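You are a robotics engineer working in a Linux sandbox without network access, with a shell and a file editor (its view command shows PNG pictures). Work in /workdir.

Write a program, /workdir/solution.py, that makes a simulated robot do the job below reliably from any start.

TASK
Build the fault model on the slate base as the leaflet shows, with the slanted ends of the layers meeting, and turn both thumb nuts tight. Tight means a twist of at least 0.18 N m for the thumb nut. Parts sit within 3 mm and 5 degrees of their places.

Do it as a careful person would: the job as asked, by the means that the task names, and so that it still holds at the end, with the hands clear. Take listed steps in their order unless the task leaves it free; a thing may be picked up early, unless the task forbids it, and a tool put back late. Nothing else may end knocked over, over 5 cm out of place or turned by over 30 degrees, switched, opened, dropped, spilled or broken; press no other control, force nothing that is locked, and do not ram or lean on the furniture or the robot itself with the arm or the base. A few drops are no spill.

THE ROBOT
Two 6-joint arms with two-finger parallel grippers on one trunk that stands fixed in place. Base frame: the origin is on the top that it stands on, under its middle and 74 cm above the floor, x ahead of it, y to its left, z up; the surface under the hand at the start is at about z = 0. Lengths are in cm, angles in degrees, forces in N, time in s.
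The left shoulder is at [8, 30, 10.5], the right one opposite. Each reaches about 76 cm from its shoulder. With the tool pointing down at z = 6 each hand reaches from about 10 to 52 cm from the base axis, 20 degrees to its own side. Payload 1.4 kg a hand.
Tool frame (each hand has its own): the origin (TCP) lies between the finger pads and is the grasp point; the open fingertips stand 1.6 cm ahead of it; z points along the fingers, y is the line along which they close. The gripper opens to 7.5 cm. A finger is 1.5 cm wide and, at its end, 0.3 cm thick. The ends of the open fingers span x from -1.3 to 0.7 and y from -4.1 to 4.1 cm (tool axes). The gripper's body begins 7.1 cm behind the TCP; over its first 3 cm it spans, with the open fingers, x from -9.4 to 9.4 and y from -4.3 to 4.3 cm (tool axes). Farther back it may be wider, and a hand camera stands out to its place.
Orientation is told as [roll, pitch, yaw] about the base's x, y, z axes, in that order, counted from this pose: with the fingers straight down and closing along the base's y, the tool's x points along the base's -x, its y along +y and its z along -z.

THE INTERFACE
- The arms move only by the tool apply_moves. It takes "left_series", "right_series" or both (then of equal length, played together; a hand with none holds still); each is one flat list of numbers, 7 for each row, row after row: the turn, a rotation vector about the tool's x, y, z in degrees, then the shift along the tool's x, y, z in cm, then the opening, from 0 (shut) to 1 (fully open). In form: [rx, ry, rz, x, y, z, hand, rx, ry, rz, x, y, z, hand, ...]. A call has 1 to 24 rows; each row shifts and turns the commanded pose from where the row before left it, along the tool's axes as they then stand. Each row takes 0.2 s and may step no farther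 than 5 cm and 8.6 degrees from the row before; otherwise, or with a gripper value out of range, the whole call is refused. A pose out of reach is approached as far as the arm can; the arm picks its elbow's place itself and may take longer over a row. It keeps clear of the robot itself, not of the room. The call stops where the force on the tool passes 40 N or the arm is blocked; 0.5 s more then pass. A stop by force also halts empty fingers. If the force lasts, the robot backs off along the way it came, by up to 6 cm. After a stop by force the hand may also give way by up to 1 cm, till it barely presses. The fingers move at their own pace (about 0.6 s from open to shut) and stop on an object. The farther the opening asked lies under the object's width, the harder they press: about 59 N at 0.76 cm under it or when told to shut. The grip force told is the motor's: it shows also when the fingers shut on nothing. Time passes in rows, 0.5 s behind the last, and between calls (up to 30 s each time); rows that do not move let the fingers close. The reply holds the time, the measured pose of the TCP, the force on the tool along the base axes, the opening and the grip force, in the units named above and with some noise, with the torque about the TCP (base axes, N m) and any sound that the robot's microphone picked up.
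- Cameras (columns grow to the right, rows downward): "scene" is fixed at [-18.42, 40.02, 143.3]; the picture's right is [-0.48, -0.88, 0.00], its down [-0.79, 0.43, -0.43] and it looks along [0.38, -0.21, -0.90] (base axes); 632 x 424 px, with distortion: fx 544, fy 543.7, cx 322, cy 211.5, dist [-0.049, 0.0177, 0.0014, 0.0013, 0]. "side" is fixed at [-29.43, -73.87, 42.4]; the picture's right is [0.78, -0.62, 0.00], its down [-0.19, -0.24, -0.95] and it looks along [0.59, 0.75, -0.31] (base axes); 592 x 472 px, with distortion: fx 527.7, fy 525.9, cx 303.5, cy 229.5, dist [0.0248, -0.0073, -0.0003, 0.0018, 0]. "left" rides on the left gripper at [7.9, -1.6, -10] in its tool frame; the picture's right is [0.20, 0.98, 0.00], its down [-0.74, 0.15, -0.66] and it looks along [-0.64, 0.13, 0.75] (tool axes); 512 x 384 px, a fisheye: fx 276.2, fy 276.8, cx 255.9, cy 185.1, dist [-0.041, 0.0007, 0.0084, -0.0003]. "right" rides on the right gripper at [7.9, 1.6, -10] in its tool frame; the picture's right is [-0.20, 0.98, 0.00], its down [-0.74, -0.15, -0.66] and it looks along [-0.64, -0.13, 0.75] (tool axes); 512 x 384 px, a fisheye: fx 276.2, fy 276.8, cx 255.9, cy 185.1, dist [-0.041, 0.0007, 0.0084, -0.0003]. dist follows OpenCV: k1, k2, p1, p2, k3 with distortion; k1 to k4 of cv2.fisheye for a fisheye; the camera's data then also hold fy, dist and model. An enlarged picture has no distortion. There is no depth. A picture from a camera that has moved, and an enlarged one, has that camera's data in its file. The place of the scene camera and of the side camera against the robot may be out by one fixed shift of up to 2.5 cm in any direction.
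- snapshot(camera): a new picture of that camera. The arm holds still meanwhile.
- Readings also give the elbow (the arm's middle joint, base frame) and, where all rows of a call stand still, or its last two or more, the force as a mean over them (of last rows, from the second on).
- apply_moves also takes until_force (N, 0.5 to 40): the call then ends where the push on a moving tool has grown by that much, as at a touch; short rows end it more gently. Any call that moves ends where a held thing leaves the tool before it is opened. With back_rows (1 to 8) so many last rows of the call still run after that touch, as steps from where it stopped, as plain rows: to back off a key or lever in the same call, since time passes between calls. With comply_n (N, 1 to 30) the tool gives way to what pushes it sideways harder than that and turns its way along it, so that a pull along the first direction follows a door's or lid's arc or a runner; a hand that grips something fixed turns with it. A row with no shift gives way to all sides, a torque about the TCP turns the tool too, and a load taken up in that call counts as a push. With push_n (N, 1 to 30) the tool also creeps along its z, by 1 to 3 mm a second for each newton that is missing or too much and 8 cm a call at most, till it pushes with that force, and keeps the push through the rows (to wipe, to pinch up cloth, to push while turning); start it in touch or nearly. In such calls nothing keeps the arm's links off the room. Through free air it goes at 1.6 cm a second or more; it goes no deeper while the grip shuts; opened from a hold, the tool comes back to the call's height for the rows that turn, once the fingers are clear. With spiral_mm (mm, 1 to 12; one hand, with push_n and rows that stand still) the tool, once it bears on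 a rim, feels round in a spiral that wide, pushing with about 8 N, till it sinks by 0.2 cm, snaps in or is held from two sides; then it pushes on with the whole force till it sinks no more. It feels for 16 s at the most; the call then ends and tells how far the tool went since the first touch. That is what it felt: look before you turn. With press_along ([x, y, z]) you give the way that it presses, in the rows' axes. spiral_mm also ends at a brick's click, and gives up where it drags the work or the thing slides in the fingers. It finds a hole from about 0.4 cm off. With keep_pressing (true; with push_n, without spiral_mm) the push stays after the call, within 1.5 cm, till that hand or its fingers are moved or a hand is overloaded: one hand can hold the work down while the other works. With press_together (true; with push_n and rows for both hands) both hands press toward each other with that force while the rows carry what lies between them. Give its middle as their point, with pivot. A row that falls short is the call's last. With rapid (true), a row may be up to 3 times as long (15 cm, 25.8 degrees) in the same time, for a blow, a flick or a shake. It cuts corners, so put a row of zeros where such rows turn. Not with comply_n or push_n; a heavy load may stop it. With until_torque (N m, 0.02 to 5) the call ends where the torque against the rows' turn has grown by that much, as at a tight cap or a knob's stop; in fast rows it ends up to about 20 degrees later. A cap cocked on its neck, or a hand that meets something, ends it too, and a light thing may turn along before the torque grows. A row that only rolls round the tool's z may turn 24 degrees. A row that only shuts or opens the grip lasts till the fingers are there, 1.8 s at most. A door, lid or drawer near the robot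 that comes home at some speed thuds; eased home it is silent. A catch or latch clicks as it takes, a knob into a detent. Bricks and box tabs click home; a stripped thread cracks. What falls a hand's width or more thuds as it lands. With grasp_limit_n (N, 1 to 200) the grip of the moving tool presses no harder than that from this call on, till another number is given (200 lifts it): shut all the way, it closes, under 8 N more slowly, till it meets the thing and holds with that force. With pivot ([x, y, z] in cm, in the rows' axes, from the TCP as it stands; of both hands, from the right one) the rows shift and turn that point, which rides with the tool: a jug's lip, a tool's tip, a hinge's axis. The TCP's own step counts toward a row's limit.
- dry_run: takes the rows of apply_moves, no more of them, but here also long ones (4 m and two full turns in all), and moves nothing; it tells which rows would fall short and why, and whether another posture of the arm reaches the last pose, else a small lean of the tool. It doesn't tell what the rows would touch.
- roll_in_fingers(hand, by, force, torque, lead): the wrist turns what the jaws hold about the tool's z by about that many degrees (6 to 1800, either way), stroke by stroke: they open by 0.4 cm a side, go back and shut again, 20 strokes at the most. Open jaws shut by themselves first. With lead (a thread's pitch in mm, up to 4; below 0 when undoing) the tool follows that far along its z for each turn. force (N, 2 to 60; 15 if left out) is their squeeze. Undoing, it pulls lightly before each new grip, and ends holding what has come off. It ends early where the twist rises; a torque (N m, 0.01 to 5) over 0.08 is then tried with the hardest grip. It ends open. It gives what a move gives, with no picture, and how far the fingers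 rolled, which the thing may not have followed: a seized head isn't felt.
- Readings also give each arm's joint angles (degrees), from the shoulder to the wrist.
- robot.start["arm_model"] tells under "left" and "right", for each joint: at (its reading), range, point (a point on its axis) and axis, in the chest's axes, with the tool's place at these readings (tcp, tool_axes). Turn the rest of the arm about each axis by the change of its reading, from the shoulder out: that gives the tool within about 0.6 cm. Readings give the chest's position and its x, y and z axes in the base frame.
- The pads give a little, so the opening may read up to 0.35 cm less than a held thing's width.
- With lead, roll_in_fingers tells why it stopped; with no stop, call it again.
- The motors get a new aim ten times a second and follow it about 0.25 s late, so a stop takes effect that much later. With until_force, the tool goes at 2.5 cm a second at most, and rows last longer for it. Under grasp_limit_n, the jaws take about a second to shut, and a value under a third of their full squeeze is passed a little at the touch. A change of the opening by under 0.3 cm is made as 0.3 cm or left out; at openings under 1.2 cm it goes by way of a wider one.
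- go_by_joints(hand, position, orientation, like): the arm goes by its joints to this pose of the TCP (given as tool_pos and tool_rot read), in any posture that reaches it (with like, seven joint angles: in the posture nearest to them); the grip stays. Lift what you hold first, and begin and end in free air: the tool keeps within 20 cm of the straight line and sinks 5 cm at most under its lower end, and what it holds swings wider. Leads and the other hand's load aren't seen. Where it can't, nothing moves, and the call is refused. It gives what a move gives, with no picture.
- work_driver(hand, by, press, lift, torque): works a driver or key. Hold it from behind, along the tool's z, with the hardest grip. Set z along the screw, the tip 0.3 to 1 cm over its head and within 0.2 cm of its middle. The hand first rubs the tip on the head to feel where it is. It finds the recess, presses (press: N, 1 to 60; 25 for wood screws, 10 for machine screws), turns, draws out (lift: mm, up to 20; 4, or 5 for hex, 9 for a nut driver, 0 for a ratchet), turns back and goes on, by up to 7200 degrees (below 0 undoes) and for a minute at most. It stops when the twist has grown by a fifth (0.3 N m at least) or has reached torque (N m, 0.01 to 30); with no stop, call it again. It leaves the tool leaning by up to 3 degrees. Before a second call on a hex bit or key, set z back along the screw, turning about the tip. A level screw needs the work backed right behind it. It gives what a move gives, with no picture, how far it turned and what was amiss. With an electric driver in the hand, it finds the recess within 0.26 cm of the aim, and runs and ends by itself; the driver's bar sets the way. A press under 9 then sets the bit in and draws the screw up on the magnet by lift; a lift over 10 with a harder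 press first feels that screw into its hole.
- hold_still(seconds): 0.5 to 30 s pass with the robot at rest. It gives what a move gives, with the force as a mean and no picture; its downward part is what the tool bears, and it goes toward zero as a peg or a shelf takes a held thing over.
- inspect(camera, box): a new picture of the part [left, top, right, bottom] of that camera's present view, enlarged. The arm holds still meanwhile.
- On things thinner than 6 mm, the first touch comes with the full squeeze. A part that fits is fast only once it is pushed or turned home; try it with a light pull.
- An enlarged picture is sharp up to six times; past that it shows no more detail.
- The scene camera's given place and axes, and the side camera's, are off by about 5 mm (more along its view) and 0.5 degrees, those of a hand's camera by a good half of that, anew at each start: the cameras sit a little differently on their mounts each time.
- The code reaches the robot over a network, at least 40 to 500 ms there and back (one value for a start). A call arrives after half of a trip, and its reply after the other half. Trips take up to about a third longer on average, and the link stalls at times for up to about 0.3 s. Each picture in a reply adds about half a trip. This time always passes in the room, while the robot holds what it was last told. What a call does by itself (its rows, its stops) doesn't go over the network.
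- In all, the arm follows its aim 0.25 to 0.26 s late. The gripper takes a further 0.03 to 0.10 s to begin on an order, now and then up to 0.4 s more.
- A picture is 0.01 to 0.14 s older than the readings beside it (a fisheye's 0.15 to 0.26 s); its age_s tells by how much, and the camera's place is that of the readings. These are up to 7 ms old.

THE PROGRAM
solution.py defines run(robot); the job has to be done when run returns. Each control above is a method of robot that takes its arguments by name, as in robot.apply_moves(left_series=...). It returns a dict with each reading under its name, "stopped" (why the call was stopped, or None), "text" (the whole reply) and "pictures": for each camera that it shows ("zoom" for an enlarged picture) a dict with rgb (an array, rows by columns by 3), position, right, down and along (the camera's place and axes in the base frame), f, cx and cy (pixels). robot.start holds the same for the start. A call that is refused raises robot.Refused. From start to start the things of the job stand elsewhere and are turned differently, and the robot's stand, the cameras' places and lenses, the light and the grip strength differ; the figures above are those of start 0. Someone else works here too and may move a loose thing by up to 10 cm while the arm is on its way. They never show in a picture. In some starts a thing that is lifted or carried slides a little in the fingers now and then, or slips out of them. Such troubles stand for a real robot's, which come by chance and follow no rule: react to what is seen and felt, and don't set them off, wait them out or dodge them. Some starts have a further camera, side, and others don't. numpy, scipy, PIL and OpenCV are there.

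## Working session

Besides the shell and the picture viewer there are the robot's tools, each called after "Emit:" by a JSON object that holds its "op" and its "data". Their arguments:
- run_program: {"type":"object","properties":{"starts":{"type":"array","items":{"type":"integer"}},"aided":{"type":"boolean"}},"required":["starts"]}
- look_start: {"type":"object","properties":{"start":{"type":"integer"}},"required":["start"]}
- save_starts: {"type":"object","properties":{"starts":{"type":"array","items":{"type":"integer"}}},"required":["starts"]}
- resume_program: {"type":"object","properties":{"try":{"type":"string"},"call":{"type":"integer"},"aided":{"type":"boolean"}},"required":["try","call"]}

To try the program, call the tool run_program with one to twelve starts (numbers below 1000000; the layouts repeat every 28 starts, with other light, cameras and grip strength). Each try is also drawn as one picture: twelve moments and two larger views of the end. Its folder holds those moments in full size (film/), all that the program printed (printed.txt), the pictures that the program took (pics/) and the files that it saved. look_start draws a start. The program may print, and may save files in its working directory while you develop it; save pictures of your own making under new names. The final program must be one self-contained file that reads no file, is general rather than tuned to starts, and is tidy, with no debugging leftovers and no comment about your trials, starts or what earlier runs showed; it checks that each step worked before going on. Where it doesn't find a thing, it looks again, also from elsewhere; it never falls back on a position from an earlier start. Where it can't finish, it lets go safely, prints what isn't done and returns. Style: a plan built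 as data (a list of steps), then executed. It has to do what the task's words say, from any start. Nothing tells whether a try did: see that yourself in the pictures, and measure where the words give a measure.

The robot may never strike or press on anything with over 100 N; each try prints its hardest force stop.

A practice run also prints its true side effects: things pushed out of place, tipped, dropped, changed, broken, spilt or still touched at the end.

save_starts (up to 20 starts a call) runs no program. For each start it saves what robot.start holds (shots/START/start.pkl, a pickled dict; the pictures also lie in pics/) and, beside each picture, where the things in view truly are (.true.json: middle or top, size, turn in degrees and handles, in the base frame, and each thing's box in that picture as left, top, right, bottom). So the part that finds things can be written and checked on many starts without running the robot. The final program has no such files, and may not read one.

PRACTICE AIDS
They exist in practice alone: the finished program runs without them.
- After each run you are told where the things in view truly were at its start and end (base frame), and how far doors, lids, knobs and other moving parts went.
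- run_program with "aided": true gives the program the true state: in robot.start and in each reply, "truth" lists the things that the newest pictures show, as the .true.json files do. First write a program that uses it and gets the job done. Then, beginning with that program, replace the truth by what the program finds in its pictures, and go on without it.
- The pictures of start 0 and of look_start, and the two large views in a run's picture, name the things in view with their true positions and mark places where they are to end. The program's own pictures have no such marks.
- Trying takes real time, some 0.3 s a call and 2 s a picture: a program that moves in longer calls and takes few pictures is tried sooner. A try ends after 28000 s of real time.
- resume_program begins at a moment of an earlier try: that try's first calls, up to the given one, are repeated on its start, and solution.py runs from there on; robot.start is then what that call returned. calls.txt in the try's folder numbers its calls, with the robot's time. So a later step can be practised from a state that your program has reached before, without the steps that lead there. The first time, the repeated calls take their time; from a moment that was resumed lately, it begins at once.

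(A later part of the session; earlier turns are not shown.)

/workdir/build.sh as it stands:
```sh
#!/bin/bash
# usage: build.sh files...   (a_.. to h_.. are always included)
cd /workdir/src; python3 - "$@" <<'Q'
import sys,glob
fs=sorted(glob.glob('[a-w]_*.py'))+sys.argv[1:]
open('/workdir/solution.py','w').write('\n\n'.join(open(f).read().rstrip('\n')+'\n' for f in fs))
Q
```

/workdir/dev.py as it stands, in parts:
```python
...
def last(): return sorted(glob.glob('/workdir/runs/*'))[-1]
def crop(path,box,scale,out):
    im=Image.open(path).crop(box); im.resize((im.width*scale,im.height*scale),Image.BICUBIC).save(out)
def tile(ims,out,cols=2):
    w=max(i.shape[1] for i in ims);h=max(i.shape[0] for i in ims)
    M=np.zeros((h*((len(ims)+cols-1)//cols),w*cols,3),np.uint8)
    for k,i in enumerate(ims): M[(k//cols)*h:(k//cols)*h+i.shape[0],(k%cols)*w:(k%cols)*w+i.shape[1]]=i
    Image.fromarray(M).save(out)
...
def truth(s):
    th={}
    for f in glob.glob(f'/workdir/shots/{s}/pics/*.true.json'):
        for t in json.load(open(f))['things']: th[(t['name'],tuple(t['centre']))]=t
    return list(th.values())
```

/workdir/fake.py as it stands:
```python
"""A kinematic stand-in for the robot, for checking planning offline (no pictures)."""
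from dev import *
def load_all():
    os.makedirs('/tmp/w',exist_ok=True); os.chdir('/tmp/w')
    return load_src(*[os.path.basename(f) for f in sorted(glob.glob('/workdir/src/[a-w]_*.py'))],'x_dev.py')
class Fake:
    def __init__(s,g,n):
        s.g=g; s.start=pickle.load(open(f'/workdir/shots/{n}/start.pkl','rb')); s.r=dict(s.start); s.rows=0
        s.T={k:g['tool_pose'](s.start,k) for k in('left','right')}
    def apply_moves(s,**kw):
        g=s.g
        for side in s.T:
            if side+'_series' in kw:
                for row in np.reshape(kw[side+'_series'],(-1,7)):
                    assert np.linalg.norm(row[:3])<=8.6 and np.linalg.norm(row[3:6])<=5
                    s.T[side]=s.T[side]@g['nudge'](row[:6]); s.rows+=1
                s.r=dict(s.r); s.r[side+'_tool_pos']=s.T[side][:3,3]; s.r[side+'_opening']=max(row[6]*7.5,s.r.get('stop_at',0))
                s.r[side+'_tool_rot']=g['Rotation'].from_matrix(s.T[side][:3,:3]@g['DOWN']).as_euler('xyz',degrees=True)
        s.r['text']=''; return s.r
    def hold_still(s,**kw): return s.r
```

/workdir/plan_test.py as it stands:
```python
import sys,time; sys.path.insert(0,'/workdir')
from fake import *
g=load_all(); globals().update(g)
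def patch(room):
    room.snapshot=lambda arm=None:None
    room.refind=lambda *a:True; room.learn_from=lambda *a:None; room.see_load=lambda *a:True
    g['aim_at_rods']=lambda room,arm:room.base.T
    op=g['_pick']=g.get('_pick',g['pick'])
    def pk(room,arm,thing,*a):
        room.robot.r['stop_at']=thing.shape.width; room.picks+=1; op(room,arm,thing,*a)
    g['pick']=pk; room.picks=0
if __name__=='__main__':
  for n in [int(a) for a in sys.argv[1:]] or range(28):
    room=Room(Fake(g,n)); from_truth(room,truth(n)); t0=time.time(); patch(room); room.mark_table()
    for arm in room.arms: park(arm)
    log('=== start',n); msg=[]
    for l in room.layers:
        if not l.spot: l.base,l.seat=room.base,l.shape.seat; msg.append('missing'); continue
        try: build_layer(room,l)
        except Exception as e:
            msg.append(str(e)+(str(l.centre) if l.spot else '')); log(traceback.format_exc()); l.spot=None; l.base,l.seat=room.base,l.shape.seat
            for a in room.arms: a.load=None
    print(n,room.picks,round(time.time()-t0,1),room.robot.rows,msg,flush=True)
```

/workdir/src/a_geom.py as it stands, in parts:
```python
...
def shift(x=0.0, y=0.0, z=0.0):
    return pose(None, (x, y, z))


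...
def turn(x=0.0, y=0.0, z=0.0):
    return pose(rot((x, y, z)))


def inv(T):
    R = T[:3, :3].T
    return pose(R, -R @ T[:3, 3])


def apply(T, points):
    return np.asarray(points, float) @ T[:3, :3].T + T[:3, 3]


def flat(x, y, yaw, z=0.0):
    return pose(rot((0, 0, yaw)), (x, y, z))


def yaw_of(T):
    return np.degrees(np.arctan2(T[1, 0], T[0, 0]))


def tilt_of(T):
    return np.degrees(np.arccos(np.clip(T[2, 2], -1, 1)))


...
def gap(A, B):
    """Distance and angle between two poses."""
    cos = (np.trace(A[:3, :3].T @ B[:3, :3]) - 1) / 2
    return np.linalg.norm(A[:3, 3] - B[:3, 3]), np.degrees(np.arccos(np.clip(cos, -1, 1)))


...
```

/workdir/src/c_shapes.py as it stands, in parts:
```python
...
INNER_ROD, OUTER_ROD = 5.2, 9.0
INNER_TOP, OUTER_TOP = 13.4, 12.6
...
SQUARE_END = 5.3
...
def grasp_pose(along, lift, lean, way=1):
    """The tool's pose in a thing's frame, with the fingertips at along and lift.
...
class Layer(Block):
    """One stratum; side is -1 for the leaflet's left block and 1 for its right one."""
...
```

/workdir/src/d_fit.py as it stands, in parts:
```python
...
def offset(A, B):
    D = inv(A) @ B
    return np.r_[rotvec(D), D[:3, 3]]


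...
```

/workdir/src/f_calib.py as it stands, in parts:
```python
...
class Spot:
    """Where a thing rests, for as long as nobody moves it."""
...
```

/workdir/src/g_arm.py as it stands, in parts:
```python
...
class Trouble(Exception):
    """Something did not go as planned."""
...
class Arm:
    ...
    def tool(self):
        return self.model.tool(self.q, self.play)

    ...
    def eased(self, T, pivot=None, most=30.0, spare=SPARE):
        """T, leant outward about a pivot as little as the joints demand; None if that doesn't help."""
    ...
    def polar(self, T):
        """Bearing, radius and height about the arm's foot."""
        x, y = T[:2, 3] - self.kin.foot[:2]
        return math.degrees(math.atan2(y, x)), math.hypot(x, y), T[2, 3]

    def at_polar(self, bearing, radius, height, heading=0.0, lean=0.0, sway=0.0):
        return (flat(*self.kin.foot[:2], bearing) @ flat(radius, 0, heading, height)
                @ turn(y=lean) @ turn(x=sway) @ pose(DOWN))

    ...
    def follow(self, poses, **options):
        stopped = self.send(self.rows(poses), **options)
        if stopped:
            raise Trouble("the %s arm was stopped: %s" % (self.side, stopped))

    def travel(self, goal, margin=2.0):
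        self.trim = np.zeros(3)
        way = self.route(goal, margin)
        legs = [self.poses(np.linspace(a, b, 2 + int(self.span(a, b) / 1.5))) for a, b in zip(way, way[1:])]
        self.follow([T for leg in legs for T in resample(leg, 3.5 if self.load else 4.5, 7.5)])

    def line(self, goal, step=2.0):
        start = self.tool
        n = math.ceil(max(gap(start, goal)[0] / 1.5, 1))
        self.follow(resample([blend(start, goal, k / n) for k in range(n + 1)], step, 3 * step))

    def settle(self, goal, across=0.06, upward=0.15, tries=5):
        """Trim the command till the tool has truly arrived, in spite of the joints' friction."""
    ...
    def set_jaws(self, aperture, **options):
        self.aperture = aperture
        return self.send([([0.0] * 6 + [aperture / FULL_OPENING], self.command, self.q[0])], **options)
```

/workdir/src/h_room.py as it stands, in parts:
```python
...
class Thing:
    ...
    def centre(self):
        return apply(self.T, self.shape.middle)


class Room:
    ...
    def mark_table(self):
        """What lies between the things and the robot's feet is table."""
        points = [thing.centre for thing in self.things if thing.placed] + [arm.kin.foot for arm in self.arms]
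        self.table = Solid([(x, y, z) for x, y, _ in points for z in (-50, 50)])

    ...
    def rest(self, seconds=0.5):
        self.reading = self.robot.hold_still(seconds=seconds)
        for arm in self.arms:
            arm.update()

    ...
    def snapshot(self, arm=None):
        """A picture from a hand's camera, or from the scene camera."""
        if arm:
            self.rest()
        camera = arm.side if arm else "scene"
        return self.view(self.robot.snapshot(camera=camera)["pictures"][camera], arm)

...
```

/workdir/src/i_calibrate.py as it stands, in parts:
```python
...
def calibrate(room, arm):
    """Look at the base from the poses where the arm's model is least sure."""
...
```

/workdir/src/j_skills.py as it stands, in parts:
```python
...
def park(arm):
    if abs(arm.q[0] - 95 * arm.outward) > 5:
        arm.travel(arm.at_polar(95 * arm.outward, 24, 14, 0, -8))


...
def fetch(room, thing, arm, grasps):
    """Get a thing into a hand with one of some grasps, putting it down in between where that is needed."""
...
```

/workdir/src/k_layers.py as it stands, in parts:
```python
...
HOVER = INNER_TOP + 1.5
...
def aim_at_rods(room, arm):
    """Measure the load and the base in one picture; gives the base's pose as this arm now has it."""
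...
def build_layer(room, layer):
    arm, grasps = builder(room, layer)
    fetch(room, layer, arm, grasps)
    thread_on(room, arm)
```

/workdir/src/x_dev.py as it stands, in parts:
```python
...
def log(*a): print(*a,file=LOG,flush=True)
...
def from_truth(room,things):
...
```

```bash
cd /workdir && cat /tmp/plan.txt; grep -v "      fit" $(ls -d runs/* | tail -1)/log.txt | cut -c1-200
```

```text
20 20 19.6 1851 []
27 20 32.1 1700 []
9 22 24.8 1642 []
10 19 23.2 1662 []
11 19 19.6 1693 []
13 20 17.5 1883 []
14 21 18.9 1836 []
15 19 20.6 1642 []
[]
== left pink layer 77.1
   in hand [-0.1  -0.11  0.59  0.01 -0.01  0.1 ] opening 4.58
   base local [ 0.15 -0.07 -0.13 -0.01 -0.02  0.06]
   truth hover est [-4.74 -0.25 15.6 ] 1.1 true [-4.84 -0.3  15.6 ] 1 base [36.8, -3.1, 6.7] -85.0 0 t 103.5
   truth entry est [-4.1   0.02 14.93] 1.0 true [-4.12 -0.06 14.9 ] 1 base [36.8, -3.1, 6.7] -85.0 0 t 111.7
   feel 0.8 0.0 [0.03 0.04 0.05] [0.1, -0.1, -0.5]
   feel 1.8 0.0 [0.11 0.02 0.16] [3.2, -1.5, 0.8]
   truth in est [-4.14  0.11 12.87] 1.0 true [-4.11  0.04 12.8 ] 1 base [36.8, -3.1, 6.7] -85.0 0 t 115.2
   lag [-0.06 -0.07 -0.32] [-0.1, -0.2, -0.3] left 6.7
   lag [-0.09 -0.06 -0.59] [0.8, 0.5, -0.5] left 4.000000000000001
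   lag [-0.1  -0.05 -0.66] [-0.2, -0.7, 0.3] left 1.2999999999999998
   truth low est [-4.17  0.11  5.32] 0.5 true [-4.22 -0.05  5.2 ] 1 base [36.8, -3.1, 6.7] -85.0 0 t 120.0
   truth released est [-4.1  0.   3.4] 0.0 true [-4.22 -0.05  3.4 ] 0 base [36.8, -3.1, 6.7] -85.0 0 t 122.5
== left red layer 122.5
  bring left red layer right final [ 18.9 -45.5   0.8] 77 -> [ 18.12 -20.47] 77
   in hand [ 0.97  0.08  0.07 -0.04  0.05  0.12] opening 4.55
Traceback (most recent call last):
  File "solution.py", line 1620, in run
    build_layer(room,l)
    ~~~~~~~~~~~^^^^^^^^
  File "solution.py", line 1557, in build_layer
    fetch(room, layer, arm, grasps)
    ~~~~~^^^^^^^^^^^^^^^^^^^^^^^^^^
  File "solution.py", line 1441, in fetch
    return pick(room, arm, thing, grasp, aperture)
  File "solution.py", line 1330, in pick
    approach(room, arm, thing, arm.eased(shift(z=LIFT) @ thing.T @ grasp), aperture)
    ~~~~~~~~^^^^^^^^^^^^^^^^^^^^^^^^^^^^^^^^^^^^^^^^^^^^^^^^^^^^^^^^^^^^^^^^^^^^^^^^
  File "solution.py", line 1325, in approach
    raise Trouble("the %s is not where it was" % thing.name)
<run_path>.Trouble: the left red layer is not where it was
```

```bash
cd /workdir && R=$(ls -d runs/* | tail -1); tail -22 $R/log.txt | head -10; tail -22 $R/calls.txt | cut -c1-160; ls $R; python3 - <<'Q'
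from dev import *
fs=sorted(glob.glob(last()+'/fit_*.jpg'))[-3:]
tile([np.array(Image.open(f).resize((768,576))) for f in fs],'/tmp/m.png',2)
Q
```

```text
      fit 18 right left red layer 0.88 142
      fit 18 right left blue layer 0.95 36
      fit 18 right right yellow layer 0.91 75
      fit 19 right left red layer 0.9 142
   in hand [ 0.97  0.08  0.07 -0.04  0.05  0.12] opening 4.55
      fit 20 left left red layer 0.5 120
Traceback (most recent call last):
  File "solution.py", line 1620, in run
    build_layer(room,l)
    ~~~~~~~~~~~^^^^^^^^
85 129.1 s apply_moves
86 134.5 s apply_moves
87 135.6 s hold_still
88 135.7 s snapshot
89 137.1 s apply_moves
90 137.9 s apply_moves
91 138.7 s apply_moves
92 140.2 s apply_moves
93 141.5 s apply_moves
94 142.6 s hold_still
95 142.7 s snapshot
96 146.3 s apply_moves
97 147.4 s apply_moves
98 148.2 s apply_moves
99 149.2 s apply_moves
100 150.6 s apply_moves
101 156.3 s apply_moves
102 158.2 s apply_moves
103 164.2 s apply_moves
104 166.2 s apply_moves
105 167.3 s hold_still
106 167.4 s snapshot
calls.txt
film
film.png
fit_001.jpg
fit_002.jpg
fit_003.jpg
fit_004.jpg
fit_005.jpg
fit_006.jpg
fit_007.jpg
fit_008.jpg
fit_009.jpg
fit_010.jpg
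fit_011.jpg
fit_012.jpg
fit_013.jpg
fit_014.jpg
fit_015.jpg
fit_016.jpg
fit_017.jpg
fit_018.jpg
fit_019.jpg
fit_020.jpg
log.txt
pics
printed.txt
solution.py
value.pkl
```

View /tmp/m.png

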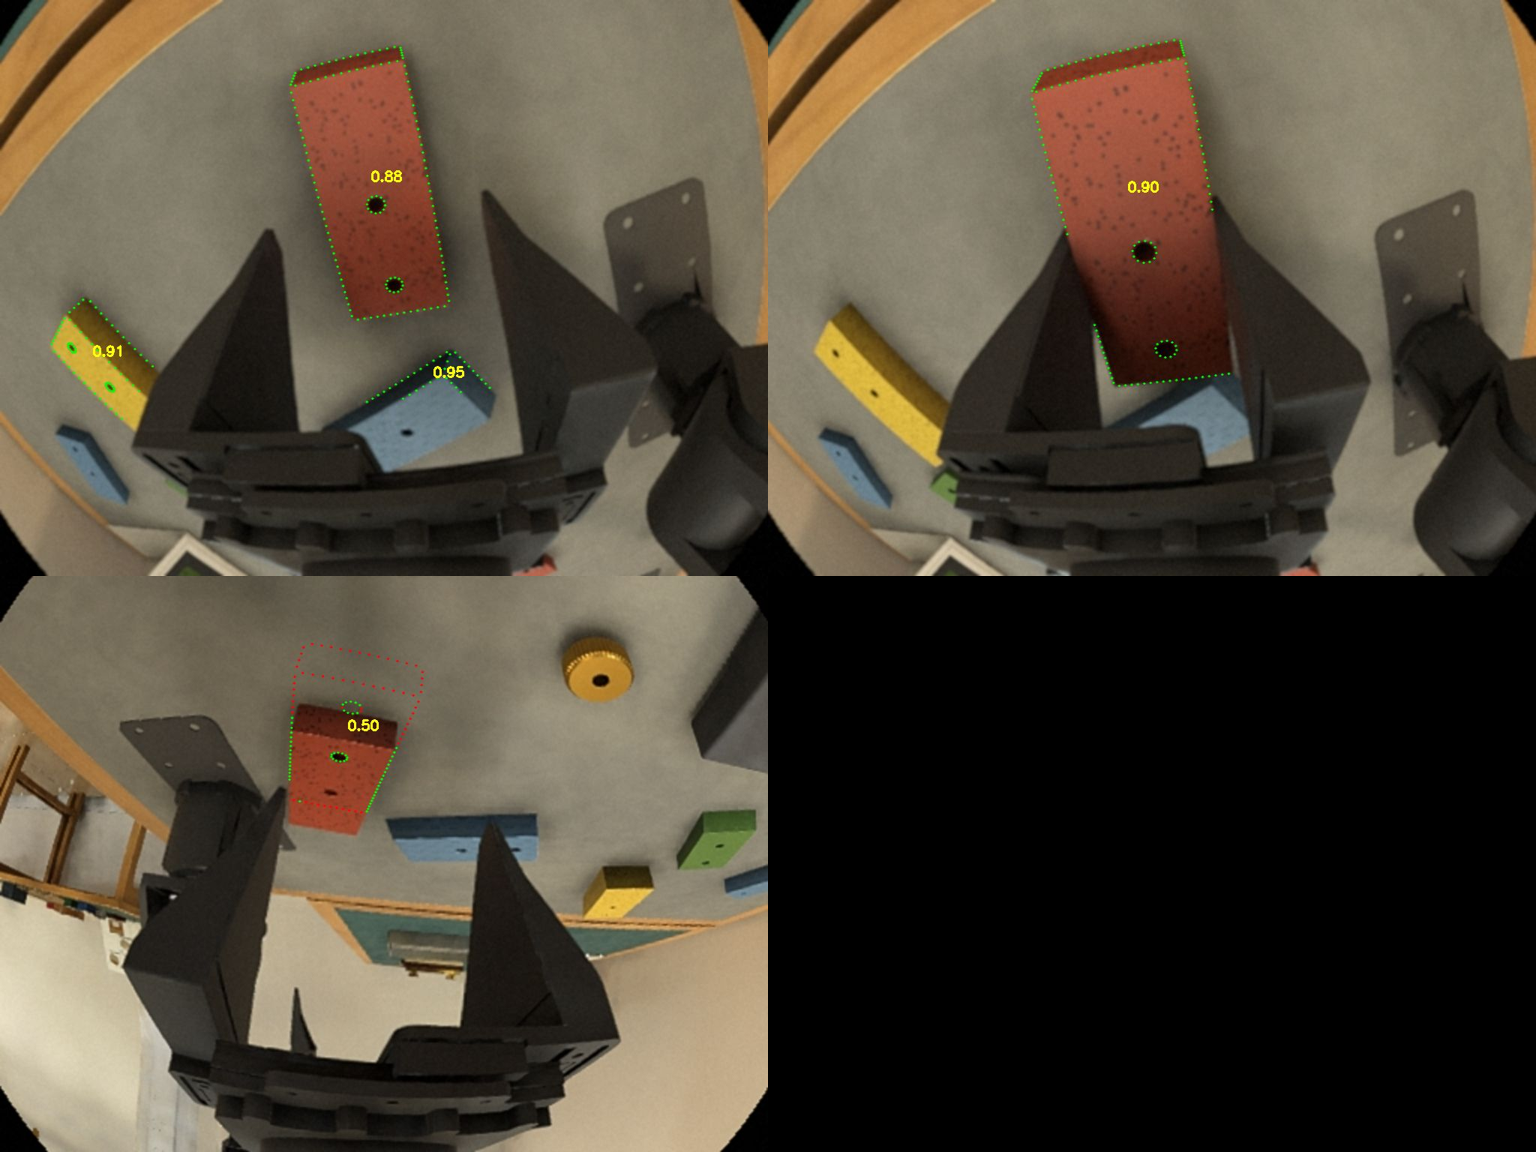

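View /workdir/runs/011_start19/film.png

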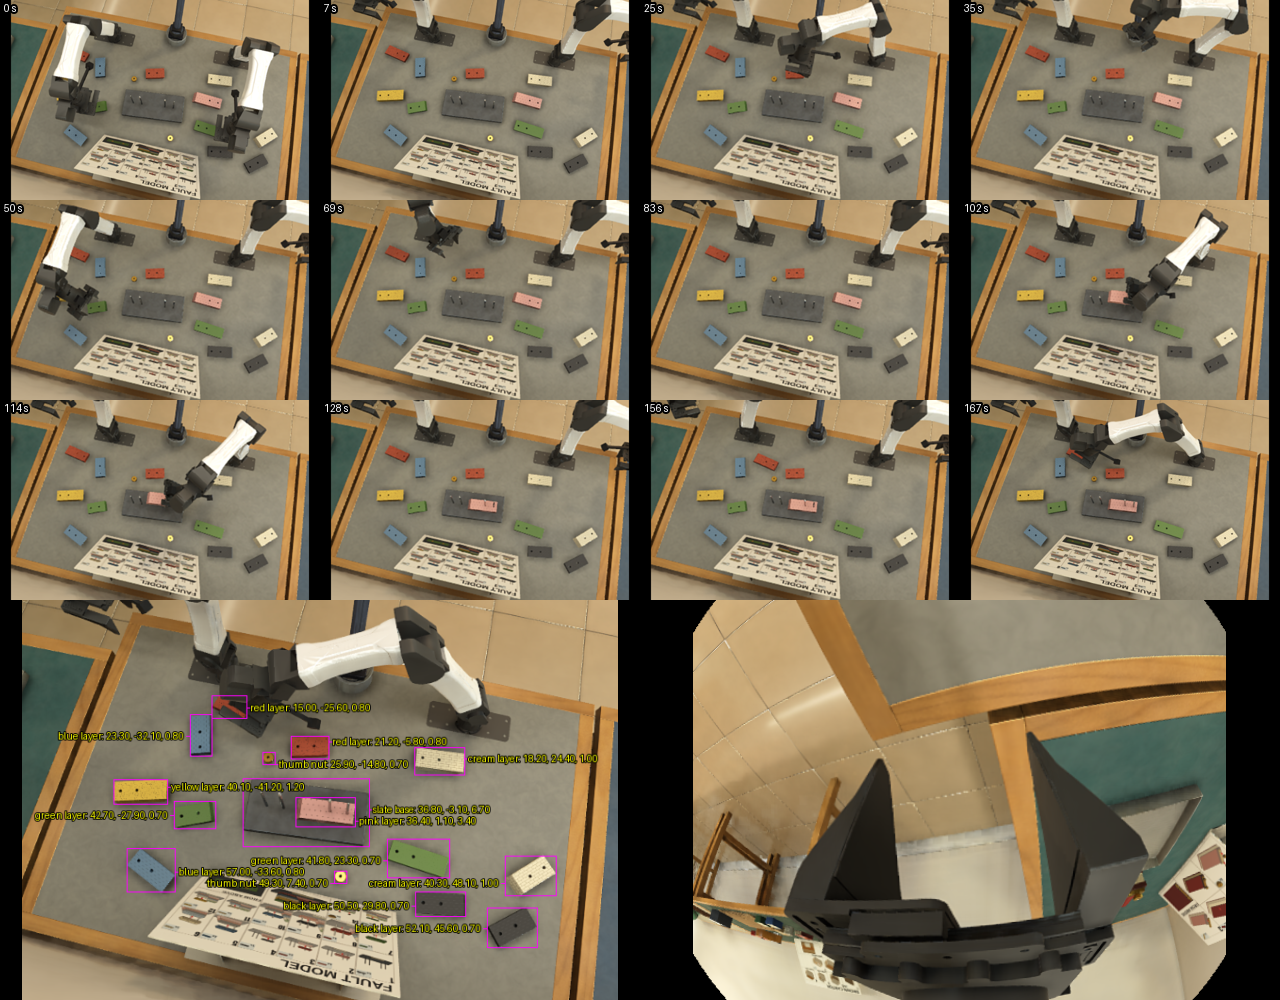

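```bash
cd /workdir && cat /tmp/plan.txt && cat >> src/x_dev.py <<'Q'
def save_room(room,name):
    class P(pickle.Pickler):
        def persistent_id(s,o): return o.__name__ if isinstance(o,type) and globals().get(o.__name__) is o else ('ROBOT' if o is room.robot else None)
    room.reading={k:v for k,v in room.reading.items() if k!='pictures'}
    P(open(name,'wb')).dump(room); log('saved',name,'t',room.reading['time_s'])
def load_room(robot,name):
    class U(pickle.Unpickler):
        def persistent_load(s,k): return robot if k=='ROBOT' else globals()[k]
    room=U(open(name,'rb')).load()
    for t in room.things:
        fresh=Layer(t.shape.side,t.shape.level) if isinstance(t.shape,Layer) else type(t.shape)()
        t.shape.__dict__=fresh.__dict__
    return room
def truth_search(room):
    ts=[t for t in room.robot.snapshot(camera='scene')['truth'] if t['name']!='thumb nut' or (abs(t['centre'][1])<75 and 0<t['centre'][0]<70)]
    nuts=[n for n in room.nuts if not n.base]
    for t in ts:
        T=flat(*t['centre'][:2],t['yaw'])
        if t['centre'][2]>2: continue
        if t['name']=='thumb nut' and nuts: nuts.pop(0).spot=Spot(room.estimate,T,0.3,1)
        elif t['name'].endswith(' layer'):
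            l=min([l for l in room.layers if l.shape.colour==t['name'].split()[0]],key=lambda l:abs(SQUARE_END-min(l.shape.ends)-t['size'][0]))
            T=T@turn(z=180 if l.shape.side<0 else 0)@shift(-l.shape.middle[0])
            if not l.spot or gap(T,l.T)[0]>0.8: l.spot=Spot(room.estimate,T,0.3,1); log('  refound',l.name,t['centre'],t['tilt'])
Q
cat > src/x_exp6.py <<'Q'
def run(robot):
    room=Room(robot)
    from_truth(room,[t for t in robot.start['truth'] if t['name']!='thumb nut' or (abs(t['centre'][1])<75 and 0<t['centre'][0]<70)])
    room.mark_table(); log([t.name for t in room.things if not t.placed])
    try:
        for arm in room.arms: park(arm)
        truth_search(room); room.mark_table()
        for arm in room.arms: calibrate(room,arm)
        for k,l in enumerate(room.layers):
            log('==',l.name,room.reading['time_s'])
            for attempt in range(3):
                try: build_layer(room,l); break
                except Trouble as e:
                    log('TROUBLE',e)
                    room.rest(1)
                    for arm in room.arms:
                        if arm.load:
                            if abs(arm.opening-arm.load.shape.width)<0.5: raise
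                            arm.load=None; arm.set_jaws(7)
                        park(arm)
                    truth_search(room)
            else: raise Trouble('gave up')
        for arm in room.arms: park(arm)
        truth_search(room); room.rest(); save_room(room,'room.pkl')
    except Exception: log(traceback.format_exc())
Q
./build.sh x_dev.py x_exp6.py
```

```text
20 20 19.6 1851 []
27 20 32.1 1700 []
9 22 24.8 1642 []
10 19 23.2 1662 []
11 19 19.6 1693 []
13 20 17.5 1883 []
14 21 18.9 1836 []
15 19 20.6 1642 []
17 21 36.4 1909 []
18 21 19.4 1870 []
19 18 16.6 1696 []
```

Emit:
{"op": "run_program", "data": {"starts": [19], "aided": true}}

```text
start 19: the program ran to its end; ended at 855 s after 606 calls; force stops 0; side effects: none; picture: runs/012_start19/film.png
truly, at the start (base frame, cm): slate base middle [36.8, -3.1, 6.7], turned -85.0 degrees; pink layer middle [29.1, 20.2, 1.2], turned -94.0 degrees; red layer middle [18.9, -45.5, 0.8], turned -103.0 degrees; black layer middle [50.5, 29.8, 0.7], turned 99.0 degrees; blue layer middle [23.3, -32.1, 0.8], turned -163.0 degrees; cream layer middle [40.3, 48.1, 1.0], turned -48.0 degrees; green layer middle [42.7, -27.9, 0.7], turned 113.0 degrees; red layer middle [21.2, -5.8, 0.8], turned -76.0 degrees; black layer middle [52.1, 45.6, 0.7], turned -52.0 degrees; blue layer middle [57.0, -33.6, 0.8], turned -113.0 degrees; cream layer middle [18.2, 24.4, 1.0], turned -85.0 degrees; yellow layer middle [40.1, -41.2, 1.2], turned -75.0 degrees; green layer middle [41.8, 23.3, 0.7], turned -96.0 degrees; thumb nut middle [25.9, -14.8, 0.7], turned -174.0 degrees; thumb nut middle [49.3, 7.4, 0.7], turned -7.0 degrees; leaflet middle [63.7, -0.4, 13.3], turned -90.0 degrees
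truly, at the end (base frame, cm): slate base middle [36.8, -3.0, 6.7], turned -85.0 degrees; pink layer middle [36.4, 1.1, 3.4], turned -85.0 degrees; red layer middle [36.4, 1.7, 5.4], turned -85.0 degrees; black layer middle [36.3, 2.0, 6.9], turned -85.0 degrees; blue layer middle [36.3, 2.3, 8.3], turned -85.0 degrees; cream layer middle [36.2, 2.7, 10.1], turned -85.0 degrees; green layer middle [36.3, 3.1, 11.8], turned -85.0 degrees; red layer middle [37.2, -9.1, 3.0], turned -85.0 degrees; black layer middle [37.2, -8.8, 4.5], turned -85.0 degrees; blue layer middle [37.2, -8.5, 5.9], turned -85.0 degrees; cream layer middle [37.2, -8.0, 7.7], turned -86.0 degrees; yellow layer middle [37.1, -7.4, 9.9], turned -85.0 degrees; green layer middle [37.2, -7.1, 11.8], turned -86.0 degrees; thumb nut middle [25.9, -14.8, 0.7], turned -174.0 degrees; thumb nut middle [49.3, 7.4, 0.7], turned -7.0 degrees; plaster spine middle [35.3, 79.4, 3.0], turned -91.0 degrees
```

```bash
cd /workdir; grep -v "      fit" $(ls -d runs/* | tail -1)/log.txt | grep -v -E "truth (hover|in|low)|  lag" | sed 's/ base \[.*//' | cut -c1-150
```

```text
[]
== left pink layer 76.8
   in hand [ 0.13 -0.02  0.43  0.01  0.01  0.12] opening 4.55
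   base local [ 0.14 -0.06 -0.13  0.01 -0.04  0.07]
   truth entry est [-4.05 -0.03 14.9 ] 1.0 true [-4.22 -0.05 14.9 ] 1
   feel 0.8 0.0 [ 0.    0.02 -0.09] [1.6, -1.1, -0.2]
   feel 1.8 0.0 [-0.03 -0.06  0.44] [-0.6, -0.8, -0.8]
   feel 1.8 0.35 [ 0.1   0.06 -0.01] [0.1, 0.7, -1.4]
   truth released est [-4.1 -0.   3.4] 0.0 true [-4.22 -0.05  3.4 ] 0
== left red layer 124.4
  bring left red layer right final [ 18.9 -45.5   0.8] 77 -> [ 18.12 -20.47] 77
   in hand [ 0.98  0.06  0.08 -0.09  0.04  0.02] opening 4.55
   in hand [ 0.02 -0.3  -0.54 -0.06  0.06  0.14] opening 4.52
   base local [ 0.02 -0.02 -0.11 -0.02 -0.02  0.03]
   truth entry est [-4.66 -0.05 14.46] 0.7 true [-4.82 -0.1  14.4 ] 1
   feel 0.8 0.0 [ 0.05 -0.05  0.07] [1.7, -0.5, 0.4]
   feel 1.8 0.0 [ 0.11 -0.03  0.09] [0.7, -2.2, -0.3]
   truth released est [-4.66  0.    5.4 ] 0.0 true [-4.82 -0.    5.4 ] 0
== left black layer 201.1
   in hand [0.5  0.09 0.13 0.1  0.03 0.05] opening 4.52
   base local [ 0.04 -0.   -0.11 -0.03 -0.05  0.03]
   truth entry est [-5.07 -0.02 14.45] 0.4 true [-5.12 -0.08 14.5 ] 0
   feel 0.8 0.0 [0.04 0.02 0.74] [-1.0, -0.1, 2.6]
   feel 0.8 0.35 [0.12 0.1  0.75] [-0.2, 0.9, 2.0]
   feel 0.8 0.6 [0.09 0.   0.78] [-1.7, 1.8, 1.1]
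   base local [-0.01 -0.02 -0.21  0.02 -0.14  0.05]
   truth entry est [-5.07 -0.1  14.32] 0.6 true [-5.23 -0.17 14.3 ] 1
   feel 0.8 0.0 [ 0.06  0.02 -0.18] [1.3, -0.9, 0.3]
   feel 1.8 0.0 [0.07 0.01 0.01] [-0.8, 0.3, -0.7]
   truth released est [-5.03 -0.    6.85] 0.0 true [-5.12 -0.08  6.9 ] 0
== left blue layer 256.5
  bring left blue layer right final [ 23.24 -32.17   0.8 ] 17 -> [ 27.06 -27.12] 117
   in hand [-0.64 -0.09 -0.12  0.02  0.06  0.03] opening 4.52
   in hand [0.23 0.02 0.05 0.01 0.02 0.05] opening 4.5
   base local [ 0.05 -0.03 -0.07 -0.02 -0.02  0.03]
   truth entry est [-5.42  0.06 14.51] 0.6 true [-5.61  0.06 14.5 ] 0
   feel 0.8 0.0 [0.11 0.09 0.78] [1.7, -0.9, 3.5]
   feel 0.8 0.35 [ 0.13 -0.05  0.12] [1.3, 0.4, -0.4]
   feel 1.8 0.0 [ 0.03 -0.09  0.02] [3.2, -0.8, 0.5]
   truth released est [-5.34  0.    8.3 ] 0.0 true [-5.42 -0.06  8.3 ] 0
== left cream layer 337.8
   in hand [ 0.12 -0.05  0.42 -0.07 -0.01  0.03] opening 4.5
   base local [ 0.08 -0.03 -0.08 -0.02 -0.03  0.02]
   truth entry est [-5.75 -0.02 14.88] 0.5 true [-5.82 -0.02 14.9 ] 0
   feel 0.8 0.0 [0.14 0.02 0.72] [1.5, 0.1, 2.2]
   feel 0.8 0.35 [ 0.11 -0.02  0.13] [-0.7, -0.6, -1.3]
   feel 1.8 0.0 [ 0.08 -0.    0.13] [-1.9, 0.0, -1.6]
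   truth released est [-5.71 -0.   10.1 ] 0.0 true [-5.83 -0.12 10.1 ] 0
== left green layer 379.6
  bring left green layer right final [ 42.7  -27.99   0.65] -67 -> [ 30.05 -24.97] 93
   in hand [-0.5   0.6   0.64  0.01 -0.06  0.15] opening 4.52
   in hand [ 0.1   0.39  0.13 -0.08  0.02  0.16] opening 4.5
   base local [ 0.08 -0.03 -0.08 -0.02  0.    0.04]
   truth entry est [-6.23 -0.01 14.51] 0.7 true [-6.43 -0.07 14.6 ] 0
   feel 0.8 0.0 [ 0.1  -0.04  0.25] [0.7, -0.4, -0.4]
   feel 1.8 0.0 [ 0.09 -0.04  0.25] [0.8, -1.1, -0.2]
   truth released est [-6.18  0.   11.75] 0.0 true [-6.22  0.01 11.8 ] 0
== right red layer 457.8
   in hand [-0.24 -0.04  0.35 -0.18 -0.05 -0.1 ] opening 4.52
   base local [-0.02 -0.01 -0.01 -0.04 -0.02 -0.03]
   truth entry est [ 6.07 -0.07 14.43] 1.0 true [ 6.11 -0.1  14.4 ] 1
   feel 0.8 0.0 [-0.07  0.14  0.76] [-0.4, -1.4, 1.4]
   feel 0.8 0.35 [-0.08  0.09  0.74] [1.0, 0.5, 0.9]
   feel 0.8 0.6 [0.03 0.03 0.35] [0.2, 1.2, -0.2]
   feel 1.8 0.0 [-0.09  0.11  0.81] [1.2, -0.7, 2.2]
   feel 1.8 0.35 [-0.06  0.06  0.79] [1.0, -1.3, 1.5]
   feel 1.8 0.6 [0.02 0.04 0.42] [0.5, -0.5, 0.6]
   base local [ 0.02  0.03 -0.03 -0.02  0.02 -0.03]
   truth entry est [ 6.05 -0.01 14.42] 0.5 true [ 6.11 -0.1  14.3 ] 1
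   feel 0.8 0.0 [-0.13  0.12  0.7 ] [-2.2, -2.3, 1.2]
   feel 0.8 0.35 [ 0.02  0.   -0.11] [1.0, -0.2, 0.2]
   feel 1.8 0.0 [0.01 0.08 0.06] [0.6, 0.7, -0.2]
   truth released est [6.11 0.   3.  ] 0.0 true [ 6.11 -0.1   3.  ] 0
== right black layer 531.9
  bring right black layer left final [52.16 45.66  0.65] -52 -> [30.36 18.48] -127
   in hand [-0.02 -0.08 -0.18 -0.2  -0.01 -0.01] opening 4.5
   in hand [ 0.04  0.21 -0.65 -0.16 -0.01  0.05] opening 4.52
   base local [-0.11 -0.04  0.01  0.02 -0.03 -0.06]
   truth entry est [ 5.9   0.   14.37] 0.7 true [ 6.02  0.01 14.3 ] 1
   feel 0.8 0.0 [-0.04  0.   -0.08] [0.7, 0.8, 0.0]
   feel 1.8 0.0 [-0.1   0.06  0.8 ] [0.9, -0.1, 3.1]
   feel 1.8 0.35 [-0.04  0.11  0.02] [0.6, -1.3, -0.7]
   truth released est [5.8  0.   4.45] 0.0 true [ 5.81 -0.07  4.5 ] 0
== right blue layer 620.8
   in hand [ 0.09  0.76 -0.36  0.14 -0.02  0.19] opening 4.55
   base local [-0.01  0.02  0.06 -0.   -0.03  0.  ]
   truth entry est [ 5.42  0.02 14.61] 0.5 true [ 5.41 -0.04 14.6 ] 1
   feel 0.8 0.0 [ 0.1   0.02 -0.17] [2.6, 0.6, 1.7]
   feel 1.8 0.0 [0.05 0.01 0.76] [2.4, -0.3, 5.3]
   feel 1.8 0.35 [ 0.05  0.02 -0.13] [0.0, -0.4, -0.6]
   truth released est [5.43 0.   5.9 ] 0.0 true [ 5.51 -0.05  5.9 ] 0
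== right cream layer 663.3
   in hand [ 0.03  0.28 -0.38 -0.33 -0.06  0.01] opening 4.55
   base local [ 0.01  0.04  0.07 -0.01 -0.01  0.01]
   truth entry est [ 5.    0.02 14.72] 0.6 true [ 4.92 -0.   14.6 ] 1
   feel 0.8 0.0 [-0.01 -0.04  0.51] [1.5, 0.2, 0.6]
   feel 0.8 0.35 [-0.06 -0.08  0.1 ] [-1.2, -0.1, -0.9]
   feel 1.8 0.0 [-0.   -0.05  0.16] [1.6, 0.7, -0.4]
   truth released est [ 4.96 -0.    7.7 ] 0.0 true [ 5.02 -0.01  7.7 ] 0
== right yellow layer 704.9
  bring right yellow layer right final [ 40.14 -41.32   1.2 ] -75 -> [ 39.2  -27.77] -75
   in hand [ 0.16  0.67 -0.23 -0.03  0.05 -0.08] opening 4.55
   in hand [ 0.18  0.79 -0.18 -0.12 -0.01 -0.03] opening 4.58
   base local [-0.08  0.08  0.19 -0.04 -0.13  0.04]
   truth entry est [ 4.37 -0.07 15.02] 0.7 true [ 4.41 -0.06 15.  ] 1
   feel 0.8 0.0 [-0.03  0.01  0.72] [1.0, -1.1, 4.2]
   feel 0.8 0.35 [-0.03 -0.01  0.71] [0.3, -1.3, 1.9]
   feel 0.8 0.6 [ 0.09 -0.02  0.05] [-0.4, -0.2, -0.3]
   feel 1.8 0.0 [ 0.07 -0.05  0.09] [0.4, -0.2, -1.4]
   truth released est [4.4 0.  9.9] 0.0 true [ 4.41 -0.06  9.9 ] 0
== right green layer 773.7
  bring right green layer left final [41.82 23.31  0.65] -96 -> [41.09 20.39] -146
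   in hand [ 0.26  0.27 -0.14 -0.01  0.03  0.12] opening 4.5
   in hand [ 0.02 -0.05 -0.13  0.04 -0.03  0.07] opening 4.5
   base local [-0.04 -0.03 -0.03 -0.02 -0.02 -0.02]
   truth entry est [ 4.11  0.01 14.34] 0.8 true [ 4.12  0.06 14.3 ] 1
   feel 0.8 0.0 [-0.02 -0.02 -0.15] [0.6, -0.6, -0.1]
   feel 1.8 0.0 [-0.02 -0.01 -0.13] [2.7, 0.1, 0.4]
   truth released est [ 4.1   0.   11.75] 0.0 true [ 4.12  0.06 11.8 ] 0
saved room.pkl t 854.8
```

```bash
cd /workdir && cat /tmp/plan.txt | tail -5; cat > /tmp/t4.py <<'Q'
import sys; sys.path.insert(0,'/workdir')
from plan_test import *
for n in range(28):
    room=Room(Fake(g,n)); from_truth(room,truth(n)); out=[]
    for side in (-1,1):
        p=apply(room.base.T,(side*INNER_ROD,0,0)); row=[]
        for arm in room.arms:
            b,r,_=arm.polar(shift(*p)); ls=[]
            for z in (14.25,15.2):
                T=arm.eased(arm.at_polar(b,r,z),most=50); ls.append(round(float(180-tilt_of(T)),1) if T is not None else 99)
            row.append((round(r),*ls))
        out.append(min(row,key=lambda r:r[1]))
    print(n,out)
a=room.arms[0]
for r in range(20,60,4): print(r,[round(float(180-tilt_of(a.eased(a.at_polar(0,r,z),most=50))),1) for z in (14.25,15.2)],end='; ')
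Q
python3 /tmp/t4.py
```

```text
21 19 21.0 1605 []
22 18 18.4 1561 []
23 19 20.1 1620 []
24 16 14.7 1345 []
25 19 28.6 1818 []
0 [(44, 11.2, 12.7), (37, 2.7, 4.4)]
1 [(38, 2.8, 4.5), (34, 0.0, 1.0)]
2 [(33, 0.0, 0.1), (30, 0.0, 0.0)]
3 [(41, 7.4, 9.0), (35, 0.3, 2.1)]
4 [(36, 1.4, 3.1), (40, 5.9, 7.4)]
5 [(31, 0.0, 0.0), (36, 0.9, 2.5)]
6 [(33, 0.0, 0.2), (39, 4.0, 5.7)]
7 [(37, 2.2, 3.9), (34, 0.0, 0.6)]
8 [(32, 0.0, 0.0), (34, 0.0, 0.8)]
9 [(35, 0.2, 2.0), (37, 2.1, 3.7)]
10 [(31, 0.0, 0.0), (28, 0.0, 0.0)]
11 [(37, 2.2, 3.9), (41, 7.5, 9.0)]
12 [(37, 2.7, 4.4), (44, 10.3, 11.7)]
13 [(40, 6.0, 7.4), (40, 5.8, 7.3)]
14 [(37, 2.3, 4.1), (45, 11.8, 13.2)]
15 [(34, 0.0, 1.3), (41, 7.5, 9.0)]
16 [(32, 0.0, 0.0), (36, 1.4, 3.1)]
17 [(29, 0.0, 0.0), (33, 0.0, 0.4)]
18 [(35, 0.4, 2.1), (31, 0.0, 0.0)]
19 [(41, 7.2, 8.8), (38, 3.4, 5.1)]
20 [(31, 0.0, 0.0), (38, 3.2, 4.9)]
21 [(38, 3.5, 5.2), (40, 6.1, 7.6)]
22 [(47, 16.7, 18.1), (48, 17.7, 19.0)]
23 [(35, 0.2, 2.0), (42, 8.1, 9.6)]
24 [(37, 2.2, 3.9), (43, 9.1, 10.5)]
25 [(37, 2.2, 3.9), (31, 0.0, 0.0)]
26 [(41, 6.5, 8.1), (33, 0.0, 0.3)]
27 [(29, 0.0, 0.0), (31, 0.0, 0.0)]
20 [0.0, 0.0]; 24 [0.0, 0.0]; 28 [0.0, 0.0]; 32 [0.0, 0.0]; 36 [1.2, 2.9]; 40 [5.7, 7.2]; 44 [10.9, 12.4]; 48 [17.9, 19.2]; 52 [26.4, 27.6]; 56 [34.6, 35.7]; 
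```

```bash
cd /workdir && tail -3 runs/012_start19/calls.txt && cat > src/x_exp7.py <<'Q'
def nut_truth(room,arm,tag,zoom=None):
    view=room.snapshot(arm)
    r=room.robot.inspect(camera=arm.side,box=[176,80,336,220])
    cv2.imwrite('z_%s.jpg'%tag,r['pictures']['zoom']['rgb'][...,::-1])
    B=[t for t in r['truth'] if t['name']=='slate base']
    ts=[(t['centre'],t['yaw'],t['tilt']) for t in r['truth'] if t['name']=='thumb nut' and t['centre'][2]>5]
    W=arm.tool@inv(arm.grasp)
    log(tag,'t',room.reading['time_s'],'est',apply(W,(0,0,0.725)),'true',ts,[(b['centre'],b['yaw']) for b in B],'F',room.reading[arm.side+'_force'],room.reading[arm.side+'_wrist_torque'],arm.opening,room.reading[arm.side+'_gripper_force'])
def run(robot):
    room=load_room(robot,'/workdir/runs/012_start19/room.pkl'); room.rest()
    try:
        arm=room.arms[1]; nut=min(room.nuts,key=lambda n:n.centre[1])
        g=grasp_pose(-0.1,0.3,20)
        b=arm.polar(nut.T)[0]
        G=[turn(z=b+180+a-yaw_of(nut.T))@g for a in (0,20,-20,40,-40,60,-60)]
        fetch(room,nut,arm,G)
        log(offset(inv(g),inv(arm.grasp)))
        arm.grasp=turn(z=-yaw_of(arm.grasp))@arm.grasp
        log(offset(inv(g),inv(arm.grasp)))
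        rod=apply(room.base.T,(INNER_ROD,0,0)); b=arm.polar(shift(*rod))[0]
        def at(z,h): return flat(*rod[:2],b+180+h,z)@arm.grasp
        arm.travel(at(HOVER,55),1.5)
        rod=apply(aim_at_rods(room,arm),(INNER_ROD,0,0)); log('rod',rod)
        nut_truth(room,arm,'hover')
        for z,ac in ((INNER_TOP+0.8,0.12),(INNER_TOP+0.3,0.05)):
            arm.line(at(z,55)); arm.settle(at(z,55),ac,0.15)
        nut_truth(room,arm,'above')
        room.rod=rod; save_room(room,'room.pkl')
        arm.line(at(INNER_TOP-0.8,55),0.3); nut_truth(room,arm,'down')
        for k,(h0,h1) in enumerate(((55,20),(20,-20),(-20,-55))):
            arm.follow([at(INNER_TOP-0.8,h) for h in np.linspace(h0,h1,8)[1:]]); nut_truth(room,arm,'turn%d'%k)
        arm.trim*=0; arm.line(at(INNER_TOP-0.2,-55),0.3)
        arm.set_jaws(4.2); nut_truth(room,arm,'open')
    except Exception: log(traceback.format_exc())
Q
./build.sh x_dev.py x_exp7.py
```

```text
604 853.6 s apply_moves
605 853.7 s snapshot
606 854.8 s hold_still
```

Emit:
{"op": "resume_program", "data": {"try": "012_start19", "call": 606, "aided": true}}

```text
start 19: the program ran to its end; ended at 897 s after 48 calls; force stops 0; side effects: none; picture: runs/013_start19/film.png
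truly, at the start (base frame, cm): slate base middle [36.8, -3.1, 6.7], turned -85.0 degrees; pink layer middle [29.1, 20.2, 1.2], turned -94.0 degrees; red layer middle [18.9, -45.5, 0.8], turned -103.0 degrees; black layer middle [50.5, 29.8, 0.7], turned 99.0 degrees; blue layer middle [23.3, -32.1, 0.8], turned -163.0 degrees; cream layer middle [40.3, 48.1, 1.0], turned -48.0 degrees; green layer middle [42.7, -27.9, 0.7], turned 113.0 degrees; red layer middle [21.2, -5.8, 0.8], turned -76.0 degrees; black layer middle [52.1, 45.6, 0.7], turned -52.0 degrees; blue layer middle [57.0, -33.6, 0.8], turned -113.0 degrees; cream layer middle [18.2, 24.4, 1.0], turned -85.0 degrees; yellow layer middle [40.1, -41.2, 1.2], turned -75.0 degrees; green layer middle [41.8, 23.3, 0.7], turned -96.0 degrees; thumb nut middle [25.9, -14.8, 0.7], turned -174.0 degrees; thumb nut middle [49.3, 7.4, 0.7], turned -7.0 degrees; leaflet middle [63.7, -0.4, 13.3], turned -90.0 degrees
truly, at the end (base frame, cm): slate base middle [36.8, -3.0, 6.7], turned -85.0 degrees; pink layer middle [36.4, 1.1, 3.4], turned -85.0 degrees; red layer middle [36.4, 1.7, 5.4], turned -85.0 degrees; black layer middle [36.3, 2.0, 6.9], turned -85.0 degrees; blue layer middle [36.3, 2.3, 8.3], turned -85.0 degrees; cream layer middle [36.2, 2.7, 10.1], turned -85.0 degrees; green layer middle [36.3, 3.1, 11.8], turned -85.0 degrees; red layer middle [37.2, -9.1, 3.0], turned -85.0 degrees; black layer middle [37.2, -8.8, 4.5], turned -85.0 degrees; blue layer middle [37.3, -8.5, 5.9], turned -85.0 degrees; cream layer middle [37.2, -8.0, 7.7], turned -86.0 degrees; yellow layer middle [37.1, -7.4, 9.9], turned -85.0 degrees; green layer middle [37.2, -7.1, 11.8], turned -86.0 degrees; thumb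 nut middle [36.2, -8.2, 13.5], turned 117.0 degrees; thumb nut middle [49.3, 7.4, 0.7], turned -7.0 degrees; leaflet middle [63.7, -0.4, 13.3], turned -90.0 degrees
```

```bash
cd /workdir; cat $(ls -d runs/* | tail -1)/log.txt | cut -c1-250
```

```text
      fit 1 right thumb nut 0.76 55
      fit 1 right slate base 0.79 99
      fit 2 right thumb nut 0.82 44
   in hand [ 0.08 -2.85 -0.01 -0.31 -0.17 -0.12] opening 2.52
[ -0.7   -2.8  -31.32  -0.35   0.01  -0.12]
[-1.43 -2.47  0.55 -0.35  0.01 -0.12]
      fit 3 right slate base 0.85 57
      fit 3 right thumb nut 0.82 44
   base local [-0.02 -0.04  0.07  0.04 -0.02 -0.01]
rod [37.12 -8.26 -0.  ]
hover t 874.6 est [36.99 -8.23 15.6 ] true [([37.0, -8.6, 15.9], -122.0, 2)] [([36.8, -3.0, 6.7], -85.0)] F [-0.9, -0.9, -1.1] [0.01, -0.03, -0.02] 2.52 54.6
above t 881.3 est [37.13 -8.3  14.34] true [([37.2, -8.7, 14.6], -122.0, 2)] [([36.8, -3.0, 6.7], -85.0)] F [0.9, -0.2, -0.1] [-0.03, -0.03, 0.0] 2.52 55.4
saved room.pkl t 881.3
down t 884.2 est [37.13 -8.3  13.81] true [([37.2, -8.7, 14.1], -122.0, 3)] [([36.8, -3.0, 6.7], -85.0)] F [0.7, -0.6, 2.9] [-0.06, 0.02, -0.02] 2.52 55.4
turn0 t 887.5 est [37.18 -8.41 13.8 ] true [([37.0, -8.7, 14.1], -157.0, 3)] [([36.8, -3.0, 6.7], -85.0)] F [-0.4, -1.1, 2.8] [0.01, 0.01, 0.01] 2.52 55.1
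turn1 t 890.8 est [37.11 -8.46 13.8 ] true [([36.7, -8.5, 14.1], 163.0, 3)] [([36.8, -3.0, 6.7], -85.0)] F [-0.2, -0.9, 0.8] [-0.03, 0.0, 0.0] 2.52 55.5
turn2 t 894.1 est [37.04 -8.4  13.77] true [([36.7, -8.1, 14.1], 128.0, 3)] [([36.8, -3.0, 6.7], -85.0)] F [-0.9, -1.8, 0.3] [-0.05, 0.02, 0.04] 2.52 54.7
open t 897.1 est [37.02 -8.48 13.98] true [([36.2, -8.2, 13.5], 117.0, 51)] [([36.8, -3.0, 6.7], -85.0)] F [-0.5, -1.3, -0.9] [0.04, -0.03, 0.0] 4.21 0.0
```

```bash
cd /workdir && python3 - <<'Q'
from dev import *
R=last()
ims=[np.array(Image.open(f'{R}/fit_00{k}.jpg').crop((352,160,672,440)).resize((512,448),Image.BICUBIC)) for k in (1,2,3)]
ims+=[np.array(Image.open(f'{R}/z_{k}.jpg').resize((512,448))) for k in ('hover','down','open')]
tile(ims,'/tmp/m.png',3); print(Image.open(f'{R}/z_hover.jpg').size)
Q
```

```text
(512, 512)
```

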